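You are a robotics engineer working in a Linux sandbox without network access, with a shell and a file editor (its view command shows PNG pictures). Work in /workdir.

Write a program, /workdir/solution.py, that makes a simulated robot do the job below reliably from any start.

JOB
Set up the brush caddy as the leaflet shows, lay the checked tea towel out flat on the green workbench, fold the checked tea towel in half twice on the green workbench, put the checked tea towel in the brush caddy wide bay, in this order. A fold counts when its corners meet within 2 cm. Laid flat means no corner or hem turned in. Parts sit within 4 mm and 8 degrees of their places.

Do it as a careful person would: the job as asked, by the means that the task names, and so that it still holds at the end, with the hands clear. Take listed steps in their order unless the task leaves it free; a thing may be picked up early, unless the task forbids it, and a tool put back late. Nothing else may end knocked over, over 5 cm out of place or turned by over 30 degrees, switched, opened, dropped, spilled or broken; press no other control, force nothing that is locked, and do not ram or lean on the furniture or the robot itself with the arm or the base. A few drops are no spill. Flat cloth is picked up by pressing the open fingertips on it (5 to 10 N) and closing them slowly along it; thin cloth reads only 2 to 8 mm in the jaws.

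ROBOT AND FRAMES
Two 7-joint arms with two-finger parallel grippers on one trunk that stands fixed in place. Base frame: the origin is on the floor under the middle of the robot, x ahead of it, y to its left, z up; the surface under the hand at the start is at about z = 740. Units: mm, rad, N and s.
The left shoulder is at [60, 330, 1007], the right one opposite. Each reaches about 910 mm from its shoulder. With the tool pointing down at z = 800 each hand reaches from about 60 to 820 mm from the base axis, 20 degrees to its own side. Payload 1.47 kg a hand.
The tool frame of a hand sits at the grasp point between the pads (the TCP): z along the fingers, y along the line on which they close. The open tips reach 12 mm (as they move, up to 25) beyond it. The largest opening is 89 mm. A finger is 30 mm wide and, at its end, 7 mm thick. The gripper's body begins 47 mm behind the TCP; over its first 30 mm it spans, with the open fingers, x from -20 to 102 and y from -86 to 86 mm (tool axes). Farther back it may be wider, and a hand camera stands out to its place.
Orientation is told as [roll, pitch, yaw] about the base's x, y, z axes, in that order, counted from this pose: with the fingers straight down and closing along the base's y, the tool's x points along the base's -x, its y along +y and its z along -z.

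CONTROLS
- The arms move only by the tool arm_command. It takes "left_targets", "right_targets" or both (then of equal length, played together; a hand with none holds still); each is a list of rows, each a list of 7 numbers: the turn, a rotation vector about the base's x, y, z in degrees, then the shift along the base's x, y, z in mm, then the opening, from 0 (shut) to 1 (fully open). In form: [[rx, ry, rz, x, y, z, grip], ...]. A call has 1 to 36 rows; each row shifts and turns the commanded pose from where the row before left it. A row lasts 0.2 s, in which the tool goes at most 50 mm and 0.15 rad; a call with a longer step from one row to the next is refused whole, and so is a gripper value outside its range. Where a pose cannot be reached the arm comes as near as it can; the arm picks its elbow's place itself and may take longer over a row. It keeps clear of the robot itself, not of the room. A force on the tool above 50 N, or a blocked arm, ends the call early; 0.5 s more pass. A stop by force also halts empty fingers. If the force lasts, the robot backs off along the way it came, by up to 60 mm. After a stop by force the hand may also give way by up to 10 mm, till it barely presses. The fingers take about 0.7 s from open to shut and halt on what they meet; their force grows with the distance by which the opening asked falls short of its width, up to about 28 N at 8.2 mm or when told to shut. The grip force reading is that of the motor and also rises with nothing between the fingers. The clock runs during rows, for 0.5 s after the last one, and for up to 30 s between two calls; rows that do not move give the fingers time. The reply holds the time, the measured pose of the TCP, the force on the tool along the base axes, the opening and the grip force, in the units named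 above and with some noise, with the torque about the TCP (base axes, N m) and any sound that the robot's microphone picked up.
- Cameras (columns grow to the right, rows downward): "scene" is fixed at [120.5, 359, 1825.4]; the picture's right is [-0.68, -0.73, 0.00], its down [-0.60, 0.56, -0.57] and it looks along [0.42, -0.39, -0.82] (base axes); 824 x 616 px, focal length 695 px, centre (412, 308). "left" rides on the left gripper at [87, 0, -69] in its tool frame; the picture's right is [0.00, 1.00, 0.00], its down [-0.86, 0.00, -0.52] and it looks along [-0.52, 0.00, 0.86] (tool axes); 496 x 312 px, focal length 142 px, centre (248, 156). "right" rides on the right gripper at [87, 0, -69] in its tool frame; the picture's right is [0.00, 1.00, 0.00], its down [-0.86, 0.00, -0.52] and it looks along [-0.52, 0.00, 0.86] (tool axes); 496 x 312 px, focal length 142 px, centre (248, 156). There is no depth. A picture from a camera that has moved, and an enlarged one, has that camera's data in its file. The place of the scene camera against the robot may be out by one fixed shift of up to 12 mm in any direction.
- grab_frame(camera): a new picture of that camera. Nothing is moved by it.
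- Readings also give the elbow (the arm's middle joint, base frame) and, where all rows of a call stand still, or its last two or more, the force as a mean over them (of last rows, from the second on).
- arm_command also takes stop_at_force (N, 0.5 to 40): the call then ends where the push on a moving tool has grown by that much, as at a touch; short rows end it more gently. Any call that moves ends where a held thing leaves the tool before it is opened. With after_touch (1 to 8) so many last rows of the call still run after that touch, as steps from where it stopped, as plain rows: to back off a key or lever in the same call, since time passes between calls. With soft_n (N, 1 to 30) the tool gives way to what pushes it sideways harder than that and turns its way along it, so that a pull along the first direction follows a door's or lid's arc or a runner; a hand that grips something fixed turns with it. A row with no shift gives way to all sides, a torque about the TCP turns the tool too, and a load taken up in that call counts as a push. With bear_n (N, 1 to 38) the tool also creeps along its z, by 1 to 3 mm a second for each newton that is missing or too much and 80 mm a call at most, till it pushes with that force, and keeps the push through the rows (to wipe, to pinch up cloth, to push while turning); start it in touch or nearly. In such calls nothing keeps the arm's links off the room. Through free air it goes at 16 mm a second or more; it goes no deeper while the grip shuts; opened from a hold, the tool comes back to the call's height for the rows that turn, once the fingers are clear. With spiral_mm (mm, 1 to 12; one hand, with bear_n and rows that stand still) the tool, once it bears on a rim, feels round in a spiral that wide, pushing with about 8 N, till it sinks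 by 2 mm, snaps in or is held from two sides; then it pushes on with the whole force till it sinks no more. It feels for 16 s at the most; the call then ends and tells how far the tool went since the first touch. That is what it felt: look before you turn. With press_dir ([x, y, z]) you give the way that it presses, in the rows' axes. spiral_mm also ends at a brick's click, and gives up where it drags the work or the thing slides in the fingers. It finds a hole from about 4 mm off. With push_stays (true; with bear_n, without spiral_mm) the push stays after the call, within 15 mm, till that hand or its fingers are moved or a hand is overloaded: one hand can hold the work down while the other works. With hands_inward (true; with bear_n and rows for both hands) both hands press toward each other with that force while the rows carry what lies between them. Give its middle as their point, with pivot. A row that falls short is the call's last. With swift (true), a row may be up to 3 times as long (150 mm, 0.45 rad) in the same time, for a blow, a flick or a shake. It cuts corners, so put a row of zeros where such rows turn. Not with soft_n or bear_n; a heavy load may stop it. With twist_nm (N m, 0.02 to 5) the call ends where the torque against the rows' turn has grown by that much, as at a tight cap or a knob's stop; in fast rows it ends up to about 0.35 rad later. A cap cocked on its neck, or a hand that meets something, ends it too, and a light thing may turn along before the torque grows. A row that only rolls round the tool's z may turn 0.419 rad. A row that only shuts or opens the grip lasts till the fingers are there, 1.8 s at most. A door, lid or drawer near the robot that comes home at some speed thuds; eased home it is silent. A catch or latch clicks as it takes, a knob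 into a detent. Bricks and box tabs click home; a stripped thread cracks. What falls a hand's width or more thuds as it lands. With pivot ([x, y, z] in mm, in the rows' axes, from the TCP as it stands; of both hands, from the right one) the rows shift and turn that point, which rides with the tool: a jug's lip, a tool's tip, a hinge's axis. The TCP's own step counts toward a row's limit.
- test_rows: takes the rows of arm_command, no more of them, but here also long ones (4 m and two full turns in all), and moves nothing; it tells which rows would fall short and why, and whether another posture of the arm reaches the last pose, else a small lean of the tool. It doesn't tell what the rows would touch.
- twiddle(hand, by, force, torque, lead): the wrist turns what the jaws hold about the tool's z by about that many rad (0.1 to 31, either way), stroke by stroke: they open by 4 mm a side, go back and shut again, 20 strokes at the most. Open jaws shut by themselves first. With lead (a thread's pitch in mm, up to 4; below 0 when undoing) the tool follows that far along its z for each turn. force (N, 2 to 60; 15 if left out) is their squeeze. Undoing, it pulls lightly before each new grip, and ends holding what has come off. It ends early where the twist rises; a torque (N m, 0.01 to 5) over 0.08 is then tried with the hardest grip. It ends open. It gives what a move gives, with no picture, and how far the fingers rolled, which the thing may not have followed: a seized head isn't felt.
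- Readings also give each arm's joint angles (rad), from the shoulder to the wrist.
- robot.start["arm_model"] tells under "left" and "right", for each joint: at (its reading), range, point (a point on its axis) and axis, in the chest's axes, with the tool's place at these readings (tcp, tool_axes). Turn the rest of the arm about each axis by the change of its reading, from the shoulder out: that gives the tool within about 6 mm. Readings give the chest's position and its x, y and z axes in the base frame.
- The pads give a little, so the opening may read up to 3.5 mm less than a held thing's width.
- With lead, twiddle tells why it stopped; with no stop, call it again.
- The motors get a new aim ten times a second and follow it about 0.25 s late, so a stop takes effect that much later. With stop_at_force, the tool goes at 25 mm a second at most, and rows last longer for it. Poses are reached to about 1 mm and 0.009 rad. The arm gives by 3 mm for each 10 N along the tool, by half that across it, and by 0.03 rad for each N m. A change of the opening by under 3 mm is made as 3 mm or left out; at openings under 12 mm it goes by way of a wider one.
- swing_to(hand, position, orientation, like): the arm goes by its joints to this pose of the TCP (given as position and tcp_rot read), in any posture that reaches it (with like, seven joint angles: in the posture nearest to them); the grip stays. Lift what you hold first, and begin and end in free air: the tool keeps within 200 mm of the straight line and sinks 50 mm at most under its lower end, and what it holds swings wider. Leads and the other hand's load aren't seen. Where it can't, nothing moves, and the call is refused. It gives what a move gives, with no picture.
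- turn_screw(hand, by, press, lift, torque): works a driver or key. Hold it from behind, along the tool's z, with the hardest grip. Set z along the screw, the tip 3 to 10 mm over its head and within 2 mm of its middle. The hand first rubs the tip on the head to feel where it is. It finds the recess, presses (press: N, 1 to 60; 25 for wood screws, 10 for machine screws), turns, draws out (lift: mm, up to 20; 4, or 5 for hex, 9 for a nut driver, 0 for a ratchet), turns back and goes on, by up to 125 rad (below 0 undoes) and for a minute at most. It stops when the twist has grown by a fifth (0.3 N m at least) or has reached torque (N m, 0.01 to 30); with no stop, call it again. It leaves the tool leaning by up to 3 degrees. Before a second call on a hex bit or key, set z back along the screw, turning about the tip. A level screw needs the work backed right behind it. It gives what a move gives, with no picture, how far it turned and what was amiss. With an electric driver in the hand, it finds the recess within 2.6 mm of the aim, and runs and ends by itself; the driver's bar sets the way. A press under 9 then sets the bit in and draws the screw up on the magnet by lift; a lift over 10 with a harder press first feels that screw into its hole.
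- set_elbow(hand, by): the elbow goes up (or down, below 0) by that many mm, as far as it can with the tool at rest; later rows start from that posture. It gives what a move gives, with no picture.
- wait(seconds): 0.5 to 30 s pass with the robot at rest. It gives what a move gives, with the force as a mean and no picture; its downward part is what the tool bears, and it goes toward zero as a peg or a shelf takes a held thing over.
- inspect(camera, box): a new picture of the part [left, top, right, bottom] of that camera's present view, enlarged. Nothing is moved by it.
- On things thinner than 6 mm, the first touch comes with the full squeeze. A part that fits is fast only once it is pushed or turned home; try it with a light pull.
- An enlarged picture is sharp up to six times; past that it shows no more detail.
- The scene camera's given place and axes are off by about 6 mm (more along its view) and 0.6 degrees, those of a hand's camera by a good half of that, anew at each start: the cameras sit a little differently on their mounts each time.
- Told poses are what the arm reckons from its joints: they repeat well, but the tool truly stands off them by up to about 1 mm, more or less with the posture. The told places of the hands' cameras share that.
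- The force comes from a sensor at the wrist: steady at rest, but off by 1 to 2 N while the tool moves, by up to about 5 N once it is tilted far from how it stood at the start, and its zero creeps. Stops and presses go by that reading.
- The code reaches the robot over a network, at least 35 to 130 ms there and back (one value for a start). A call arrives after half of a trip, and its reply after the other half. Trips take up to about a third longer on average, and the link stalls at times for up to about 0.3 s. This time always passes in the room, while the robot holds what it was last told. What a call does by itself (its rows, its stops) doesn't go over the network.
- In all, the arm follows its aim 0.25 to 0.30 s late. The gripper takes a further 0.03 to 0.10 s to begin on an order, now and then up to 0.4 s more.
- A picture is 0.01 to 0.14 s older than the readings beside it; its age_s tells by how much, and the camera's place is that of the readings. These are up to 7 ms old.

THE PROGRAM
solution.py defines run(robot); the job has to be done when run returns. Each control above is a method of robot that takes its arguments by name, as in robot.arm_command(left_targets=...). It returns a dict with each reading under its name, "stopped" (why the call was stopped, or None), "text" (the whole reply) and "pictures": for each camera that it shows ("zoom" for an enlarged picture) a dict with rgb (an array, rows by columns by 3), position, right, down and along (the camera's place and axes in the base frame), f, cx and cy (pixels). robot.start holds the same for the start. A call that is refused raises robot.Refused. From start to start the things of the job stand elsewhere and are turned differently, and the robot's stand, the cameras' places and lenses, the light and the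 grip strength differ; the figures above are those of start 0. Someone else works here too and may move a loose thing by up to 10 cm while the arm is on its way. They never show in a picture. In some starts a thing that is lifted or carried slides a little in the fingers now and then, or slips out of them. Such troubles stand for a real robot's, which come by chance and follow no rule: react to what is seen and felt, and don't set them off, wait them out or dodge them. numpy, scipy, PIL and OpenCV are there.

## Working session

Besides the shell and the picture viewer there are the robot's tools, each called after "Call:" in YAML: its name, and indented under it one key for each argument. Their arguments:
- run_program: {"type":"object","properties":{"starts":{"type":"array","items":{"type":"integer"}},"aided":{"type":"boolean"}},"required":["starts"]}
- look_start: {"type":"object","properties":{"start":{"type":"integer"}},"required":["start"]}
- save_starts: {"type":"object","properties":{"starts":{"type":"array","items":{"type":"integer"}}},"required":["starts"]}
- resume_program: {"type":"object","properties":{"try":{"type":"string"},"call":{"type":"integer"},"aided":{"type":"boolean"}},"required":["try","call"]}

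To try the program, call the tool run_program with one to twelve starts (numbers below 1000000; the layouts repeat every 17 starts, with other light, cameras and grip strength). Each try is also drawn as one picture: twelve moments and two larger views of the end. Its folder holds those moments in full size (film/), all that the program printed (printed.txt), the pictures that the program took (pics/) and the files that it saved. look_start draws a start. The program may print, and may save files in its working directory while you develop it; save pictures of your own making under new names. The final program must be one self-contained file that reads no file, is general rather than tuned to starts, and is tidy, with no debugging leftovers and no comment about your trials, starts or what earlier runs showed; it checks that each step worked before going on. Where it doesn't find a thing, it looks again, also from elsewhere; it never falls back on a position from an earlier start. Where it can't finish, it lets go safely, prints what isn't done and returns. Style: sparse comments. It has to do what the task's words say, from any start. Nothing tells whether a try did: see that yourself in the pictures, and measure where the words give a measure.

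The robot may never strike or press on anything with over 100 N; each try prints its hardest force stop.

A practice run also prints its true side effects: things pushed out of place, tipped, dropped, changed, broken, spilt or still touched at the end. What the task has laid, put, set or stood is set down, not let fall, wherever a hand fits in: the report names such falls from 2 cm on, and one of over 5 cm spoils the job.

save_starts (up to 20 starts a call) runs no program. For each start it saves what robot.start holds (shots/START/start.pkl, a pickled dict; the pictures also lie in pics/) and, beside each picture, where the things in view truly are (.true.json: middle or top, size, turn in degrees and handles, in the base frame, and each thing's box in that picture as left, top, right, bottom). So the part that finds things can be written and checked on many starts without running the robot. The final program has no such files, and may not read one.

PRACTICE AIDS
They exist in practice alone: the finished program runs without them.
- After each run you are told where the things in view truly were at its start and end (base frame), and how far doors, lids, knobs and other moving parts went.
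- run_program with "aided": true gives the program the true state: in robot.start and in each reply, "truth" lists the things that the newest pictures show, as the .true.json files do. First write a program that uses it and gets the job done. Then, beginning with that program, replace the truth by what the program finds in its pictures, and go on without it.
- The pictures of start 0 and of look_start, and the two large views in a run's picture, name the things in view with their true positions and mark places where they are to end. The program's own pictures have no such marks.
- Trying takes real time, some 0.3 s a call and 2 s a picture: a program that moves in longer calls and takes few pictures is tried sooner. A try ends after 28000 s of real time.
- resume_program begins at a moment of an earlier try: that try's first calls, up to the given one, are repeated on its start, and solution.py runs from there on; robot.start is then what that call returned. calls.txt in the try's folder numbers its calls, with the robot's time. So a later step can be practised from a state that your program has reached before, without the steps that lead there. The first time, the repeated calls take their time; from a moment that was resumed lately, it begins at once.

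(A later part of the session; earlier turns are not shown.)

View /workdir/tmp/m.png

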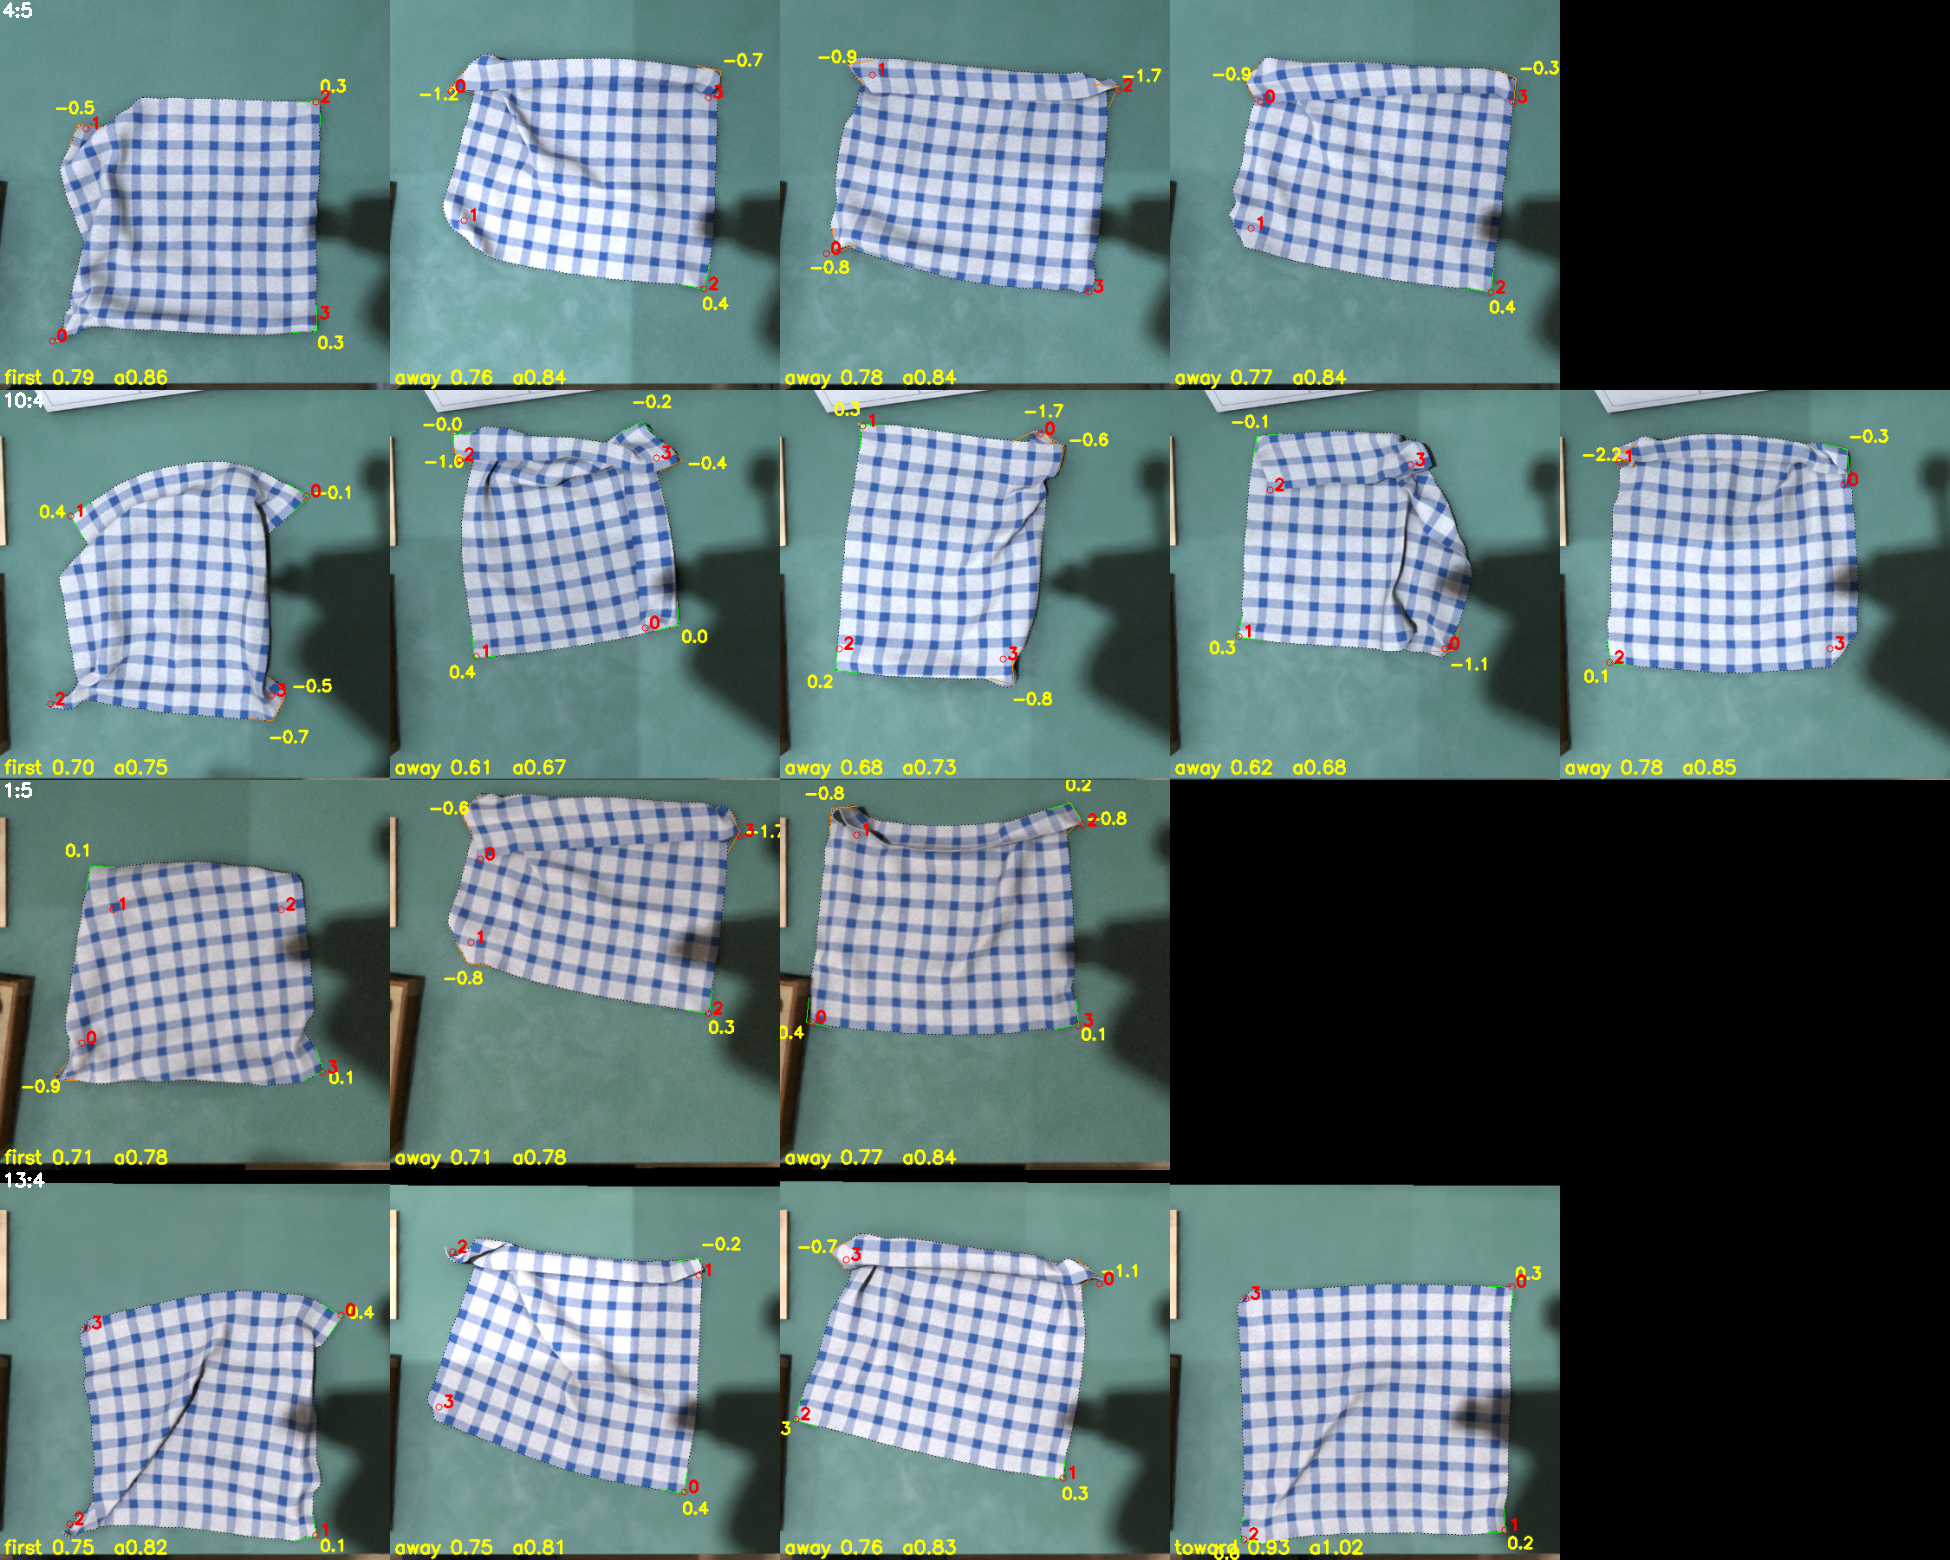

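```bash
cd /workdir; ls; wc -l src/*.py exp/*.py; cat src/00_head.py src/01_dev.py src/05_view.py
```

```text
build.py
cl.sh
devlib.py
exp
last.sh
lastn.sh
mock.py
montage.py
pics
r.sh
rows.py
runs
seats.py
seq.py
shots
solution.py
src
start0
t_kin.py
tmp
tops.py
tops.sh
    73 src/00_head.py
    65 src/01_dev.py
   143 src/05_view.py
    62 src/10_kin.py
   235 src/20_motion.py
    98 src/30_seen.py
   304 src/35_things.py
    71 src/40_vantage.py
   123 src/45_scene.py
   115 src/50_grasp.py
   277 src/55_assembly.py
    74 src/57_room.py
   143 src/60_towel_seen.py
   228 src/70_towel.py
     8 exp/a1.py
    11 exp/a2.py
    55 exp/base0.py
    14 exp/c2.py
    99 exp/common.py
    20 exp/e1.py
    27 exp/e2.py
    69 exp/f0.py
    19 exp/f1.py
    17 exp/g0.py
    10 exp/g1.py
    40 exp/g2.py
    31 exp/k1.py
    29 exp/k2.py
    45 exp/s1.py
     9 exp/s2.py
    37 exp/t1.py
    20 exp/t10.py
     5 exp/t11.py
    17 exp/t2.py
    32 exp/t3.py
    25 exp/t4.py
    16 exp/t5.py
    25 exp/t6.py
    17 exp/t7.py
    48 exp/t8.py
    12 exp/t9.py
  2768 total
"""Sets up the brush caddy, then spreads, folds and stows the tea towel. Units: mm, degrees, N."""
import copy

import cv2
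import numpy as np
from scipy import ndimage
from scipy.optimize import least_squares
from scipy.spatial.transform import Rotation
from scipy.special import expit

UP = np.array([0.0, 0.0, 1.0])
TOOL_DOWN = np.diag([-1.0, 1.0, -1.0])
FULL_OPENING = 88.8
CAMERA = np.array([87.0, 0.0, -69.0])


class Failed(Exception):
    """A step that did not work."""


def norm(v):
    return float(np.linalg.norm(v))


def unit(v):
    v = np.asarray(v, float)
    return v / max(norm(v), 1e-9)


def at(xy, z):
    return np.array([xy[0], xy[1], z], float)


def heading(v):
    return float(np.degrees(np.arctan2(v[1], v[0])))


def direction(angle):
    return np.array([np.cos(np.radians(angle)), np.sin(np.radians(angle))])


def perp(v):
    return np.array([-v[1], v[0]])


def wrap(angle, period=360.0):
    return (angle + period / 2) % period - period / 2


def turn(axis, angle):
    return cv2.Rodrigues(unit(axis) * np.radians(angle))[0]


def rotvec(R):
    return Rotation.from_matrix(R).as_rotvec()


def tool(yaw, pitch=0.0, roll=0.0):
    """Fingers down, the camera behind them as seen along yaw; pitch swings the tips forward, roll to the left."""
    return turn(UP, yaw) @ turn([0, 1, 0], -pitch) @ turn([1, 0, 0], roll) @ TOOL_DOWN


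def split_pose(R):
    """An orientation as a lean of the fingers from the vertical (rotation vector) and a yaw."""
    axis = np.cross(-UP, R[:, 2])
    lean = unit(axis) * np.arctan2(norm(axis), -R[2, 2])
    return lean, heading(-(cv2.Rodrigues(-lean)[0] @ R)[:, 0])


def join_pose(lean, yaw):
    return cv2.Rodrigues(np.asarray(lean, float))[0] @ tool(yaw)


import time, pickle, json  # DEV
T0 = time.time()  # DEV
LOG = open("log.txt", "a")  # DEV
TRUTH = {}  # DEV
COUNT = [0]  # DEV
def log(*a):  # DEV
    print(*[np.round(x, 1).tolist() if isinstance(x, np.ndarray) else (round(float(x), 2) if isinstance(x, (float, np.floating)) else x) for x in a], file=LOG, flush=True)  # DEV
def log_reply(r, rows, options):  # DEV
    extra = [l for l in r["text"].split("\n") if not l.startswith(("left_", "right_", "chest", "clock", "head")) and "joints allow" not in l]  # DEV
    for h in rows:  # DEV
        s = h.side  # DEV
        log("   .", r["clock"], "rt%d" % (time.time() - T0), s[0], len(rows[h]), r[s + "_position"], "y%.0f l%.0f j3 %.1f" % (split_pose(h.R)[1], np.degrees(norm(split_pose(h.R)[0])), h.q[2]), "F", r[s + "_wrist_force"], "g", r[s + "_opening"], r[s + "_grip_force"], options or "", " | ".join(extra)[:300])  # DEV
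def note_truth(reply, data, camera, rig):  # DEV
    COUNT[0] += 1  # DEV
    if "truth" in reply:  # DEV
        TRUTH["all"] = reply["truth"]  # DEV
        for t in reply["truth"]: TRUTH[t["name"]] = t  # DEV
    with open("views.pkl", "ab") as f:  # DEV
        pickle.dump(dict(n=COUNT[0], camera=camera, data={k: v for k, v in data.items() if k != "rgb"}, truth=reply.get("truth"), clock=rig.reply["clock"], tag=TRUTH.get("tag"), mount=rig.hands[camera].lens.error.copy() if camera in rig.hands else None, state={k: v for k, v in rig.reply.items() if k.startswith(("left_", "right_"))}), f)  # DEV
def true_towel():  # DEV
    t = TRUTH.get("checked tea towel")  # DEV
    if t is None: return None, 0  # DEV
    C = np.array(t["own_corners"])  # DEV
    log("TOWEL", C.astype(int).tolist(), t["lies_open"], t["top_z"], np.linalg.norm(C - np.roll(C, -1, 0), axis=1).round())  # DEV
    return C, t["lies_open"]  # DEV
def draw_cloth(cl, C=None, label="", marks=()):  # DEV
    im = np.uint8(cl.plan.rgb[..., ::-1]).copy(); px = lambda xy: tuple(int(round(a)) for a in (cl.plan.origin - xy[:2])[::-1])  # DEV
    if cl.found:  # DEV
        for p in cl.outline[::4]: cv2.circle(im, px(p), 0, (0, 0, 0), 1)  # DEV
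        for c in cl.corners:  # DEV
            for h in c.hems: cv2.line(im, px(c.tip), px(c.tip + h * 28), (0, 255, 0) if c.score > -0.3 else (0, 128, 255), 1)  # DEV
            cv2.putText(im, "%.1f" % c.score, px(c.tip - c.inward * 22 + [-5, 15]), 0, 0.6, (0, 255, 255), 2)  # DEV
    if C is not None:  # DEV
        for k, c in enumerate(C): cv2.circle(im, px(c), 4, (0, 0, 255), 1); cv2.putText(im, str(k), px(c + [0, -5, 0]), 0, 0.6, (0, 0, 255), 2)  # DEV
    for m in marks: cv2.drawMarker(im, px(m), (255, 0, 255), 0, 14, 2)  # DEV
    cv2.putText(im, label, (5, im.shape[0] - 8), 0, 0.7, (0, 255, 255), 2)  # DEV
    return im  # DEV
SHOTS = [0]  # DEV
def note_cloth(cl, label=""):  # DEV
    C, o = true_towel(); SHOTS[0] += 1  # DEV
    cv2.imwrite("plan%02d.png" % SHOTS[0], np.uint8(cl.plan.rgb[..., ::-1])); json.dump(dict(origin=cl.plan.origin.tolist(), truth=TRUTH.get("checked tea towel"), label=TRUTH.get("label", "")), open("plan%02d.json" % SHOTS[0], "w"))  # DEV
    cv2.imwrite("top%02d.png" % SHOTS[0], draw_cloth(cl, C, "%s %.2f %s" % (TRUTH.get("label", ""), o, label + (" a%.2f" % (cl.area / 87500) if cl.found else ""))))  # DEV
def note_air(self):  # DEV
    self.rig.picture("right"); log("AIR", self.left.p, self.right.p, self.left.opening, self.right.opening); true_towel()  # DEV
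def true_miss(thing):  # DEV
    same = [t for t in TRUTH.get("all") or [] if t["name"].replace(" stencil", "").replace("caddy handle", "handle") == thing.name]  # DEV
    c = thing.centre + (45 * UP if thing.name == "handle" else 0)  # DEV
    if not same: return "?"  # DEV
    t = min(same, key=lambda t: norm(c - t["centre"]))  # DEV
    return "miss %s tilt %s yaw %s" % (np.round(c - t["centre"], 1).tolist(), t.get("tilt"), t.get("yaw"))  # DEV
def note(**k):  # DEV
    with open("notes.pkl", "ab") as f: pickle.dump(dict(n=COUNT[0], **{a: (b.__dict__ if hasattr(b, "__dict__") else b) for a, b in k.items()}), f)  # DEV
def which():  # DEV
    import os  # DEV
    return int(os.getcwd().split("start")[-1])  # DEV
def save_state(scene, room):  # DEV
    d = dict(lens={s: h.lens.__dict__ for s, h in scene.rig.hands.items()}, front=scene.front, left_edge=scene.left_edge, moved=room.moved, things={n: getattr(scene, n) and getattr(scene, n).__dict__ for n in ("caddy", "board", "leaflet")}, calls=None)  # DEV
    pickle.dump(d, open("/workdir/tmp/state_%d.pkl" % which(), "wb")); log("SAVED at clock", scene.rig.reply["clock"])  # DEV
def load_state(robot):  # DEV
    d = pickle.load(open("/workdir/tmp/state_%d.pkl" % which(), "rb")); rig = Rig(robot); scene = Scene(rig); room = Room(scene)  # DEV
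    for s, h in rig.hands.items(): h.lens.__dict__.update(d["lens"][s])  # DEV
    scene.front, scene.left_edge, room.moved, scene.calibrated, scene.surveys = d["front"], d["left_edge"], d["moved"], set(rig.hands.values()), 1  # DEV
    for n, kind in (("caddy", Caddy), ("board", Board), ("leaflet", Leaflet)):  # DEV
        t = d["things"][n]; setattr(scene, n, t and kind(*t["xy"], t["yaw"], t["rise"]))  # DEV
    return rig, scene, room  # DEV
# ---------------------------------------------------------------- pictures

class Lens:
    """What is learnt about a hand camera: how it truly sits (a turn and a shift in its own axes) and its colour cast."""

    def __init__(self):
        self.error = np.zeros(6)
        self.cast = np.zeros(2)


def lookup(image, pixels):
    flat = np.float32(pixels).reshape(-1, 2)
    padded = np.vstack([flat, np.zeros((512 - len(flat) % 512, 2), np.float32)]).reshape(-1, 512, 2)
    values = cv2.remap(image, padded, None, cv2.INTER_LINEAR, borderMode=cv2.BORDER_REPLICATE)
    return values.reshape(-1, *image.shape[2:])[:len(flat)].reshape(pixels.shape[:-1] + image.shape[2:])


class View:
    """A picture with the geometry of its camera."""

    def __init__(self, data, lens=None):
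        self.rgb = np.ascontiguousarray(data["rgb"])
        self.smooth = cv2.GaussianBlur(np.float32(self.rgb), (0, 0), 0.8)
        self.level = cv2.blur(self.smooth, (9, 9)) + 8
        self.height, self.width = self.rgb.shape[:2]
        self.f, self.centre = float(data["f"]), np.array([data["cx"], data["cy"]], float) - 0.5
        u, _, vt = np.linalg.svd(np.array([data["right"], data["down"], data["along"]], float).T)
        self.told = np.array(data["position"], float), u @ vt
        self.lens = lens or Lens()
        self.maps, self.hidden = {}, None

    @property
    def eye(self):
        return self.told[0] + self.told[1] @ self.lens.error[3:]

    @property
    def axes(self):
        return self.told[1] @ cv2.Rodrigues(self.lens.error[:3])[0]

    def project(self, points):
        local = (np.asarray(points, float) - self.eye) @ self.axes
        return self.centre + self.f * local[..., :2] / np.maximum(local[..., 2:], 1.0)

    def inside(self, pixels, margin=0.0):
        u, v = pixels[..., 0], pixels[..., 1]
        framed = (u >= margin) & (v >= margin) & (u <= self.width - 1 - margin) & (v <= self.height - 1 - margin)
        return framed if self.hidden is None else framed & (lookup(self.hidden, pixels) == 0)

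    def without(self, bodies):
        """The view less what is behind the bodies, each a convex set of points."""
        view = copy.copy(self)
        view.hidden = np.zeros((self.height, self.width), np.uint8) if self.hidden is None else self.hidden.copy()
        for points in bodies:
            ahead = points[(points - self.eye) @ self.axes[:, 2] > 15]
            if len(ahead) > 2:
                cv2.fillConvexPoly(view.hidden, cv2.convexHull(np.int32(self.project(ahead))), 1)
        return view

    def across(self, points, tangents):
        """Where contour points appear, and a step of one millimetre across the contour, to its left."""
        pixels = self.project(points)
        along = self.project(points + tangents) - pixels
        scale = self.f / np.maximum((points - self.eye) @ self.axes[:, 2], 1.0)
        return pixels, along[:, ::-1] * [1, -1] * (scale / (np.linalg.norm(along, axis=1) + 1e-9))[:, None]

    def contrast(self, pixels, steps, signs, level):
        """The step in colour over each point; with a sign, only a step to brighter or darker on the left counts."""
        steps = steps * (np.maximum(0.5 * np.linalg.norm(steps, axis=-1), 1.3) / np.linalg.norm(steps, axis=-1))[..., None]
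        change = (lookup(self.smooth, pixels + steps) - lookup(self.smooth, pixels - steps)) / level
        grey = change.mean(-1)
        plain = np.sqrt(grey ** 2 + 4 * ((change - grey[..., None]) ** 2).mean(-1))
        return np.where(signs == 0, plain, signs * grey) * self.inside(pixels, 3)

    def edges(self, points, tangents, signs, reach):
        """The strongest edge within reach of each contour point: its pixel, the step across it and a weight."""
        pixels, steps = self.across(points, tangents)
        offsets = np.linspace(-reach, reach, 25)
        strength = self.contrast(pixels[:, None] + offsets[:, None] * steps[:, None], steps[:, None], signs[:, None],
                                 lookup(self.level, pixels)[:, None])
        inner = strength[:, 1:-1]
        peaks = np.where((inner >= strength[:, :-2]) & (inner >= strength[:, 2:]), np.maximum(inner, 0), 0)
        k = 1 + np.argmax(np.sqrt(peaks) * (1 - 0.5 * (offsets[1:-1] / reach) ** 2), axis=1)
        a, b, c = (strength[np.arange(len(k)), k + i] for i in (-1, 0, 1))
        shift = offsets[k] + np.clip((a - c) / np.minimum(a - 2 * b + c, -1e-6) / 2, -0.5, 0.5) * reach / 12
        weights = np.clip((peaks[np.arange(len(k)), k - 1] - 0.05) / 0.12, 0, 1)
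        return pixels + shift[:, None] * steps, steps / (steps ** 2).sum(1, keepdims=True), weights


def arc(centre, u, v, radius, start, end, n, sign=0):
    """A contour round centre from u toward v, as points, tangents and the sign of its contrast."""
    angles = np.radians(start + (end - start) * (np.arange(n) + 0.5) / n)[:, None]
    return (centre + radius * (np.cos(angles) * u + np.sin(angles) * v),
            np.cos(angles) * v - np.sin(angles) * u, np.full(n, sign))


def ring(centre, radius, n=24, sign=0):
    return arc(centre, *np.eye(3)[:2], radius, 0, 360, n, sign)


def line(a, b, n, sign=0):
    return a + np.outer((np.arange(n) + 0.5) / n, b - a), np.tile(unit(b - a), (n, 1)), np.full(n, sign)


def joined(*contours):
    return tuple(np.concatenate(parts) for parts in zip(*contours))


def slide(views, contours, guess, reach):
    """The guess shifted in its first two values to where its contours meet the most edge."""
    shifts = np.stack(np.meshgrid(*[np.arange(-reach, reach + 0.1, 1.0)] * 2), -1).reshape(-1, 2)
    score = np.zeros(len(shifts))
    for view in views:
        points, tangents, signs = contours(guess, view)
        pixels = view.project(points + np.c_[shifts, np.zeros(len(shifts))][:, None])
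        strength = view.contrast(pixels, view.across(points, tangents)[1], signs, lookup(view.level, pixels))
        score += np.clip(strength, -0.2, 0.35).sum(1)
    return np.r_[guess[:2] + shifts[score.argmax()], guess[2:]]


def refine(views, contours, guess, spread, reaches=(3.0, 1.8, 1.2)):
    """Fits the values behind contours(values, view) to the edges; returns them and the share of points that agree."""
    values = guess = np.array(guess, float)
    spread = np.array(spread, float)

    def misses(x):
        shapes = [contours(x, view)[0] for view in views]
        return np.concatenate([((view.project(points) - pixels) * steps).sum(1)
                               for view, points, (pixels, steps, _) in zip(views, shapes, found)])

    for reach in reaches:
        found = [view.edges(*contours(values, view), reach) for view in views]
        weights = np.concatenate([w for *_, w in found])
        for _ in range(4):
            miss = misses(values)
            J = np.stack([(misses(values + step) - miss) / 0.01 for step in np.diag(spread) * 0.01], 1)
            w = weights / (1 + (miss / (reach / 3)) ** 2) / 0.5
            values = values - spread * np.linalg.solve(J.T @ (J * w[:, None]) + np.eye(len(values)),
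                                                       J.T @ (w * miss) + (values - guess) / spread)
    agree = (weights * (np.abs(misses(values)) < 0.7)).sum()
    seen = sum(view.inside(view.project(contours(values, view)[0]), 3).sum() for view in views)
    return values, agree / max(seen, len(weights) / 3)
```

```bash
cd /workdir; cat src/20_motion.py src/40_vantage.py
```

```text
# ---------------------------------------------------------------- motion

class Hand:
    """One arm with its gripper and camera."""

    def __init__(self, rig, side):
        self.rig, self.side = rig, side
        self.chain = Chain(rig.reply, side)
        self.grip = FULL_OPENING if self.opening > 85 else self.opening
        self.grip = 0.0 if self.read("grip_force") > 15 else self.grip  # DEV
        self.lens = Lens()

    def read(self, name):
        return self.rig.reply[f"{self.side}_{name}"]

    @property
    def p(self):
        return np.array(self.read("position"), float)

    @property
    def R(self):
        return Rotation.from_euler("xyz", self.read("tcp_rot")).as_matrix() @ TOOL_DOWN

    @property
    def yaw(self):
        return split_pose(self.R)[1]

    @property
    def q(self):
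        return np.array(self.read("joint angles"), float)

    @property
    def opening(self):
        return float(self.read("opening"))

    @property
    def force(self):
        return np.array(self.rig.reply.get(f"{self.side}_mean force", self.read("wrist_force")), float)

    @property
    def moment(self):
        return np.array(self.read("moment"), float)

    def bearing(self, p):
        return heading(np.asarray(p)[:2] - self.chain.shoulder[:2])

    def reaches(self, p, R):
        return self.chain.solve(np.asarray(p, float), R) is not None

    def leaning(self, p, R, pivot, rise=0.0):
        """The pose leant about a pivot just enough to reach it, and that much higher."""
        axis = at(-perp(direction(self.bearing(pivot))), 0)
        far = norm(pivot[:2] - self.chain.shoulder[:2]) > 450
        for angle in range(0, 67, 3) if far else range(0, -31, -3):
            lean = turn(axis, angle)
            pose = pivot + lean @ (p - pivot), lean @ R
            if self.reaches(*pose) and (not rise or self.reaches(pose[0] + rise * UP, pose[1])):
                break
        return pose

    def pose(self, p, yaw, rise=0.0):
        """A pose at p with the fingers as nearly down as the arm's reach allows."""
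        p = np.asarray(p, float)
        return self.leaning(p, tool(yaw), p, rise)

    def farthest(self, y, z, yaw):
        """The largest x that the hand reaches at y and z."""
        x = 760.0
        while x > 300 and not self.reaches(*self.pose([x, y, z], yaw)):
            x -= 20
        return x

    def allows(self, p, yaw):
        """The yaw nearest to the one given that the wrist can take at p."""
        off = wrap(yaw - self.bearing(p))
        return yaw - off + np.copysign(max(abs(off), 24), off)

    def leg(self, start, end, q, speed, spin):
        """Poses along a straight line, turning the way round that the wrist allows."""
        (p0, R0), (p1, R1) = start, end
        (lean0, yaw0), (lean1, yaw1) = split_pose(R0), split_pose(R1)
        short = wrap(yaw1 - yaw0)
        best = None
        for swing in (short, short - np.copysign(360, short)):
            angle = abs(swing) + np.degrees(norm(lean1 - lean0))
            n = max(1, int(np.ceil(max(norm(p1 - p0) / speed, angle / spin) - 1e-6)))
            poses = [(p0 + (p1 - p0) * s, join_pose(lean0 + (lean1 - lean0) * s, yaw0 + swing * s))
                     for s in np.arange(1, n + 1) / n]
            now, slack = q, 1.0
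            for pose in poses:
                after = self.chain.track(now, *pose)
                now = now if after is None else after
                slack = min(slack, np.pi - 0.09 - np.abs(now[[4, 6]]).max())
            if best is None or slack > max(best[0] + 0.05, -0.02):
                best = slack, poses, now
            if slack > -0.02:
                break
        return best[1], best[2]

    def path(self, *stops, speed=45.0, spin=8.0):
        """The poses, row by row, through the stops: points, or (point, orientation) pairs."""
        poses, q = [(self.p, self.R)], self.chain.posture(self.p, self.R)
        if q is None:
            q = self.q
        q[6] = self.q[6] + wrap(q[6] - self.q[6], 2 * np.pi)
        for stop in stops:
            p, R = stop if isinstance(stop, tuple) else (stop, poses[-1][1])
            more, q = self.leg(poses[-1], (np.asarray(p, float), R), q, speed, spin)
            poses += more
        return poses

    def rows(self, *stops, speed=45.0, spin=8.0, grip=None):
        if grip is not None:
            self.grip = grip
        poses = self.path(*stops, speed=speed, spin=spin)
        return [self.row(b[0] - a[0], np.degrees(rotvec(b[1] @ a[1].T))) for a, b in zip(poses, poses[1:])]

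    def row(self, shift=(0, 0, 0), spin=(0, 0, 0)):
        return [*map(float, spin), *map(float, shift), float(np.clip(self.grip / FULL_OPENING, 0, 1))]

    def play(self, rows, **options):
        return self.rig.play({self: rows}, **options)

    def move(self, *stops, speed=45.0, spin=8.0, grip=None, **options):
        return self.play(self.rows(*stops, speed=speed, spin=spin, grip=grip), **options)

    def travel(self, p, R):
        """Goes to a pose in free air, by a swing of the whole arm where straight rows will not do."""
        self.move((p, R))
        if abs(self.q[2]) > 0.6:
            self.raise_elbow()
        if not self.is_at(p, R):
            self.move((p, R))
        if not self.is_at(p, R):
            self.move(self.leaning(at(self.p, max(self.p[2], BENCH + 280)), self.R, self.p))
            self.swing(*self.leaning(at(p, max(p[2], BENCH + 280)), R, p))
            self.move((p, R))
        if not self.is_at(p, R):
            raise Failed(f"the {self.side} hand did not get to its place")

    def raise_elbow(self):
        try:
            self.rig.reply = self.rig.robot.set_elbow(hand=self.side, by=200)
        except self.rig.robot.Refused as e:
            log("elbow refused", e)  # DEV
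            return
        log_reply(self.rig.reply, {self: []}, {"elbow": self.q.tolist()})  # DEV

    def is_at(self, p, R):
        return norm(self.p - p) < 5 and norm(rotvec(R @ self.R.T)) < 0.06

    def swing(self, p, R, swivel=0.0):
        """Goes through free air into the elbow-up posture for a pose."""
        like = self.chain.solve(p, R, swivel)
        like = self.chain.solve(p, R) if like is None else like
        if like is None:
            return False
        try:
            self.rig.reply = self.rig.robot.swing_to(
                hand=self.side, position=[float(x) for x in p], like=[float(x) for x in like],
                orientation=[float(x) for x in Rotation.from_matrix(R @ TOOL_DOWN).as_euler("xyz")])
        except self.rig.robot.Refused as e:
            log("swing refused", e)  # DEV
            return False
        log_reply(self.rig.reply, {self: []}, {"swing": self.q.tolist()})  # DEV
        return True

    def shift(self, by, speed=45.0, **options):
        n = max(1, int(np.ceil(norm(by) / speed)))
        return self.play([self.row(np.asarray(by, float) / n)] * n, **options)

    def grip_rows(self, opening, steps=1):
        rows = []
        for self.grip in np.linspace(min(self.grip, self.opening) if opening < self.grip else self.opening,
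                                     opening, steps + 1)[1:]:
            rows.append(self.row())
        return rows

    def set_grip(self, opening, steps=1):
        return self.play(self.grip_rows(opening, steps) + [self.row()])

    def picture(self, box=None):
        return self.rig.picture(self.side, box)


class Rig:
    """The robot with its latest readings."""

    def __init__(self, robot):
        self.robot, self.reply = robot, robot.start
        self.left, self.right = Hand(self, "left"), Hand(self, "right")
        self.hands = {"left": self.left, "right": self.right}

    def play(self, rows, **options):
        """Plays the rows of one or both hands; returns why they were cut short, if they were."""
        n = max(len(r) for r in rows.values())
        rows = {hand: r + [hand.row()] * (n - len(r)) for hand, r in rows.items()}
        for i in range(0, n, 36):
            self.reply = self.robot.arm_command(**{f"{h.side}_targets": r[i:i + 36] for h, r in rows.items()}, **options)
            log_reply(self.reply, rows, options)  # DEV
            if self.reply["stopped"]:
                return self.reply["stopped"]
        return None

    def together(self, *stops, speed=40.0, **options):
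        """Takes both hands through stops, each a pair (left, right) of (point, yaw); they lean as their reach needs."""
        hands = self.left, self.right
        rows, poses = {h: [] for h in hands}, [(h.p, h.R) for h in hands]
        now = [(p, split_pose(R)[1]) for p, R in poses]
        for stop in stops:
            pieces = int(np.ceil(max(norm(b[0] - a[0]) for a, b in zip(now, stop)) / (3 * speed) + 1e-6))
            for s in np.arange(1, pieces + 1) / pieces:
                goals = [h.pose(a[0] + s * (b[0] - a[0]), a[1] + s * wrap(b[1] - a[1])) for h, a, b in zip(hands, now, stop)]
                steps = [(b[0] - a[0], np.degrees(rotvec(b[1] @ a[1].T))) for a, b in zip(poses, goals)]
                n = int(np.ceil(max(max(norm(shift) / speed, norm(spin) / 8, 0.5) for shift, spin in steps)))
                for hand, (shift, spin) in zip(hands, steps):
                    rows[hand] += [hand.row(shift / n, spin / n)] * n
                poses = goals
            now = stop
        stopped = self.play(rows, **options)
        return not stopped and all(norm(h.p - pose[0]) < 15 for h, pose in zip(hands, poses))

    def wait(self, seconds=0.5):
        self.reply = self.robot.wait(seconds=seconds)

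    def picture(self, camera, box=None):
        if box is None:
            reply = self.robot.grab_frame(camera=camera)
        else:
            reply = self.robot.inspect(camera=camera, box=[int(b) for b in box])
        data = reply["pictures"][camera if box is None else "zoom"]
        note_truth(reply, data, camera, self)  # DEV
        return View(data, self.hands[camera].lens if camera in self.hands else None)


# ---------------------------------------------------------------- taking pictures

CAMERA_AXES = np.array([[0.0, 1, 0], [-0.857, 0, -0.515], [-0.515, 0, 0.857]])
CRUISE = BENCH + 225


def zoom(hand, points, margin=25.0):
    """An enlarged picture that holds the points."""
    whole = hand.rig.robot.start["pictures"][hand.side]
    size = np.array(whole["rgb"].shape[1::-1])
    local = ((np.array(points) - hand.p) @ hand.R - CAMERA) @ CAMERA_AXES.T
    depth = np.maximum(local[:, 2:], 30)
    pixels, room = size / 2 + whole["f"] * local[:, :2] / depth, margin * whole["f"] / depth
    low, high = (pixels - room).min(0), (pixels + room).max(0)
    box = size * np.clip(((high - low) / size).max(), 0.2, 1)
    corner = np.clip((low + high - box) / 2, 0, size - box)
    return hand.picture([*corner, *(corner + box)])


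def panorama(hand):
    """Four pictures that cover what the fingers leave free."""
    return [hand.picture([u, v, u + 149, v + 94]) for u in (100, 247) for v in (0, 90)]


def eye_at(eye, R):
    return np.asarray(eye, float) - R @ CAMERA, R


def look_down(hand, target, distance, yaw, slant=0):
    """Takes the camera over the target, slanted as little from the given slant as its reach needs."""
    axis = at(-perp(direction(hand.bearing(target))), 0)
    for angle in sorted(range(-30, 55, 6), key=lambda a: abs(a - slant)):
        lean = turn(axis, angle)
        p, R = eye_at(target + lean @ UP * distance, lean @ tool(yaw, -10))
        p[2] = max(p[2], CRUISE)
        if hand.reaches(p, R):
            return hand.travel(p, R)
    raise Failed("the camera cannot get there")


def calibrate(hand, caddy, far_views):
    """Learns how the camera sits from pictures of the caddy's holes and pegs; returns the caddy."""
    lens, rims = hand.lens, joined(Caddy.HOLE_RIMS, Caddy.PEG_RIMS)
    target, views, marks = caddy.point([95, 0, 25]), [], []
    for off, slant in ((90, 0), (180, 0), (180, 24), (270, 0)):
        look_down(hand, target, 260, hand.bearing(target) + off, slant)
        views.append(zoom(hand, caddy.point(grid([45, 150], [-90, 90], 25)), 8))
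        x = slide(views[-1:], lambda x, view: Caddy(*x).carry(rims), np.r_[caddy.xy, caddy.yaw], 14)
        marks.append(views[-1].project(Caddy(*x).point(rims[0])))

    def contours(x, view):
        lens.error = x[4:]
        return Caddy(*x[:4]).carry(rims)

    def misses(x):
        shapes = [contours(x, view)[0] for view in views]
        return np.r_[np.ravel([view.project(points) - mark for view, points, mark in zip(views, shapes, marks)]) / 15,
                     (x - guess) / spread]

    guess = np.r_[caddy.xy, caddy.yaw, 0, lens.error]
    spread = np.r_[20, 20, 5, 1, [0.006] * 3, [3.5] * 3]
    x, _ = refine(views, contours, least_squares(misses, guess, x_scale=spread).x, spread, (3, 3, 2, 1.2))
    x, _ = refine(views + far_views, contours, x, spread, (4, 3, 2, 1.2))
    x, share = refine(views, contours, x, spread / 1000, (1.2,))
    log("CAL", hand.side, x[:4], np.degrees(x[4:7]) * 10, x[7:], share)  # DEV
    lens.error = x[4:] if share > 0.6 else guess[4:]
    if share <= 0.6:
        raise Failed("the caddy is not where it was seen")
    return Caddy(*x[:4])
```

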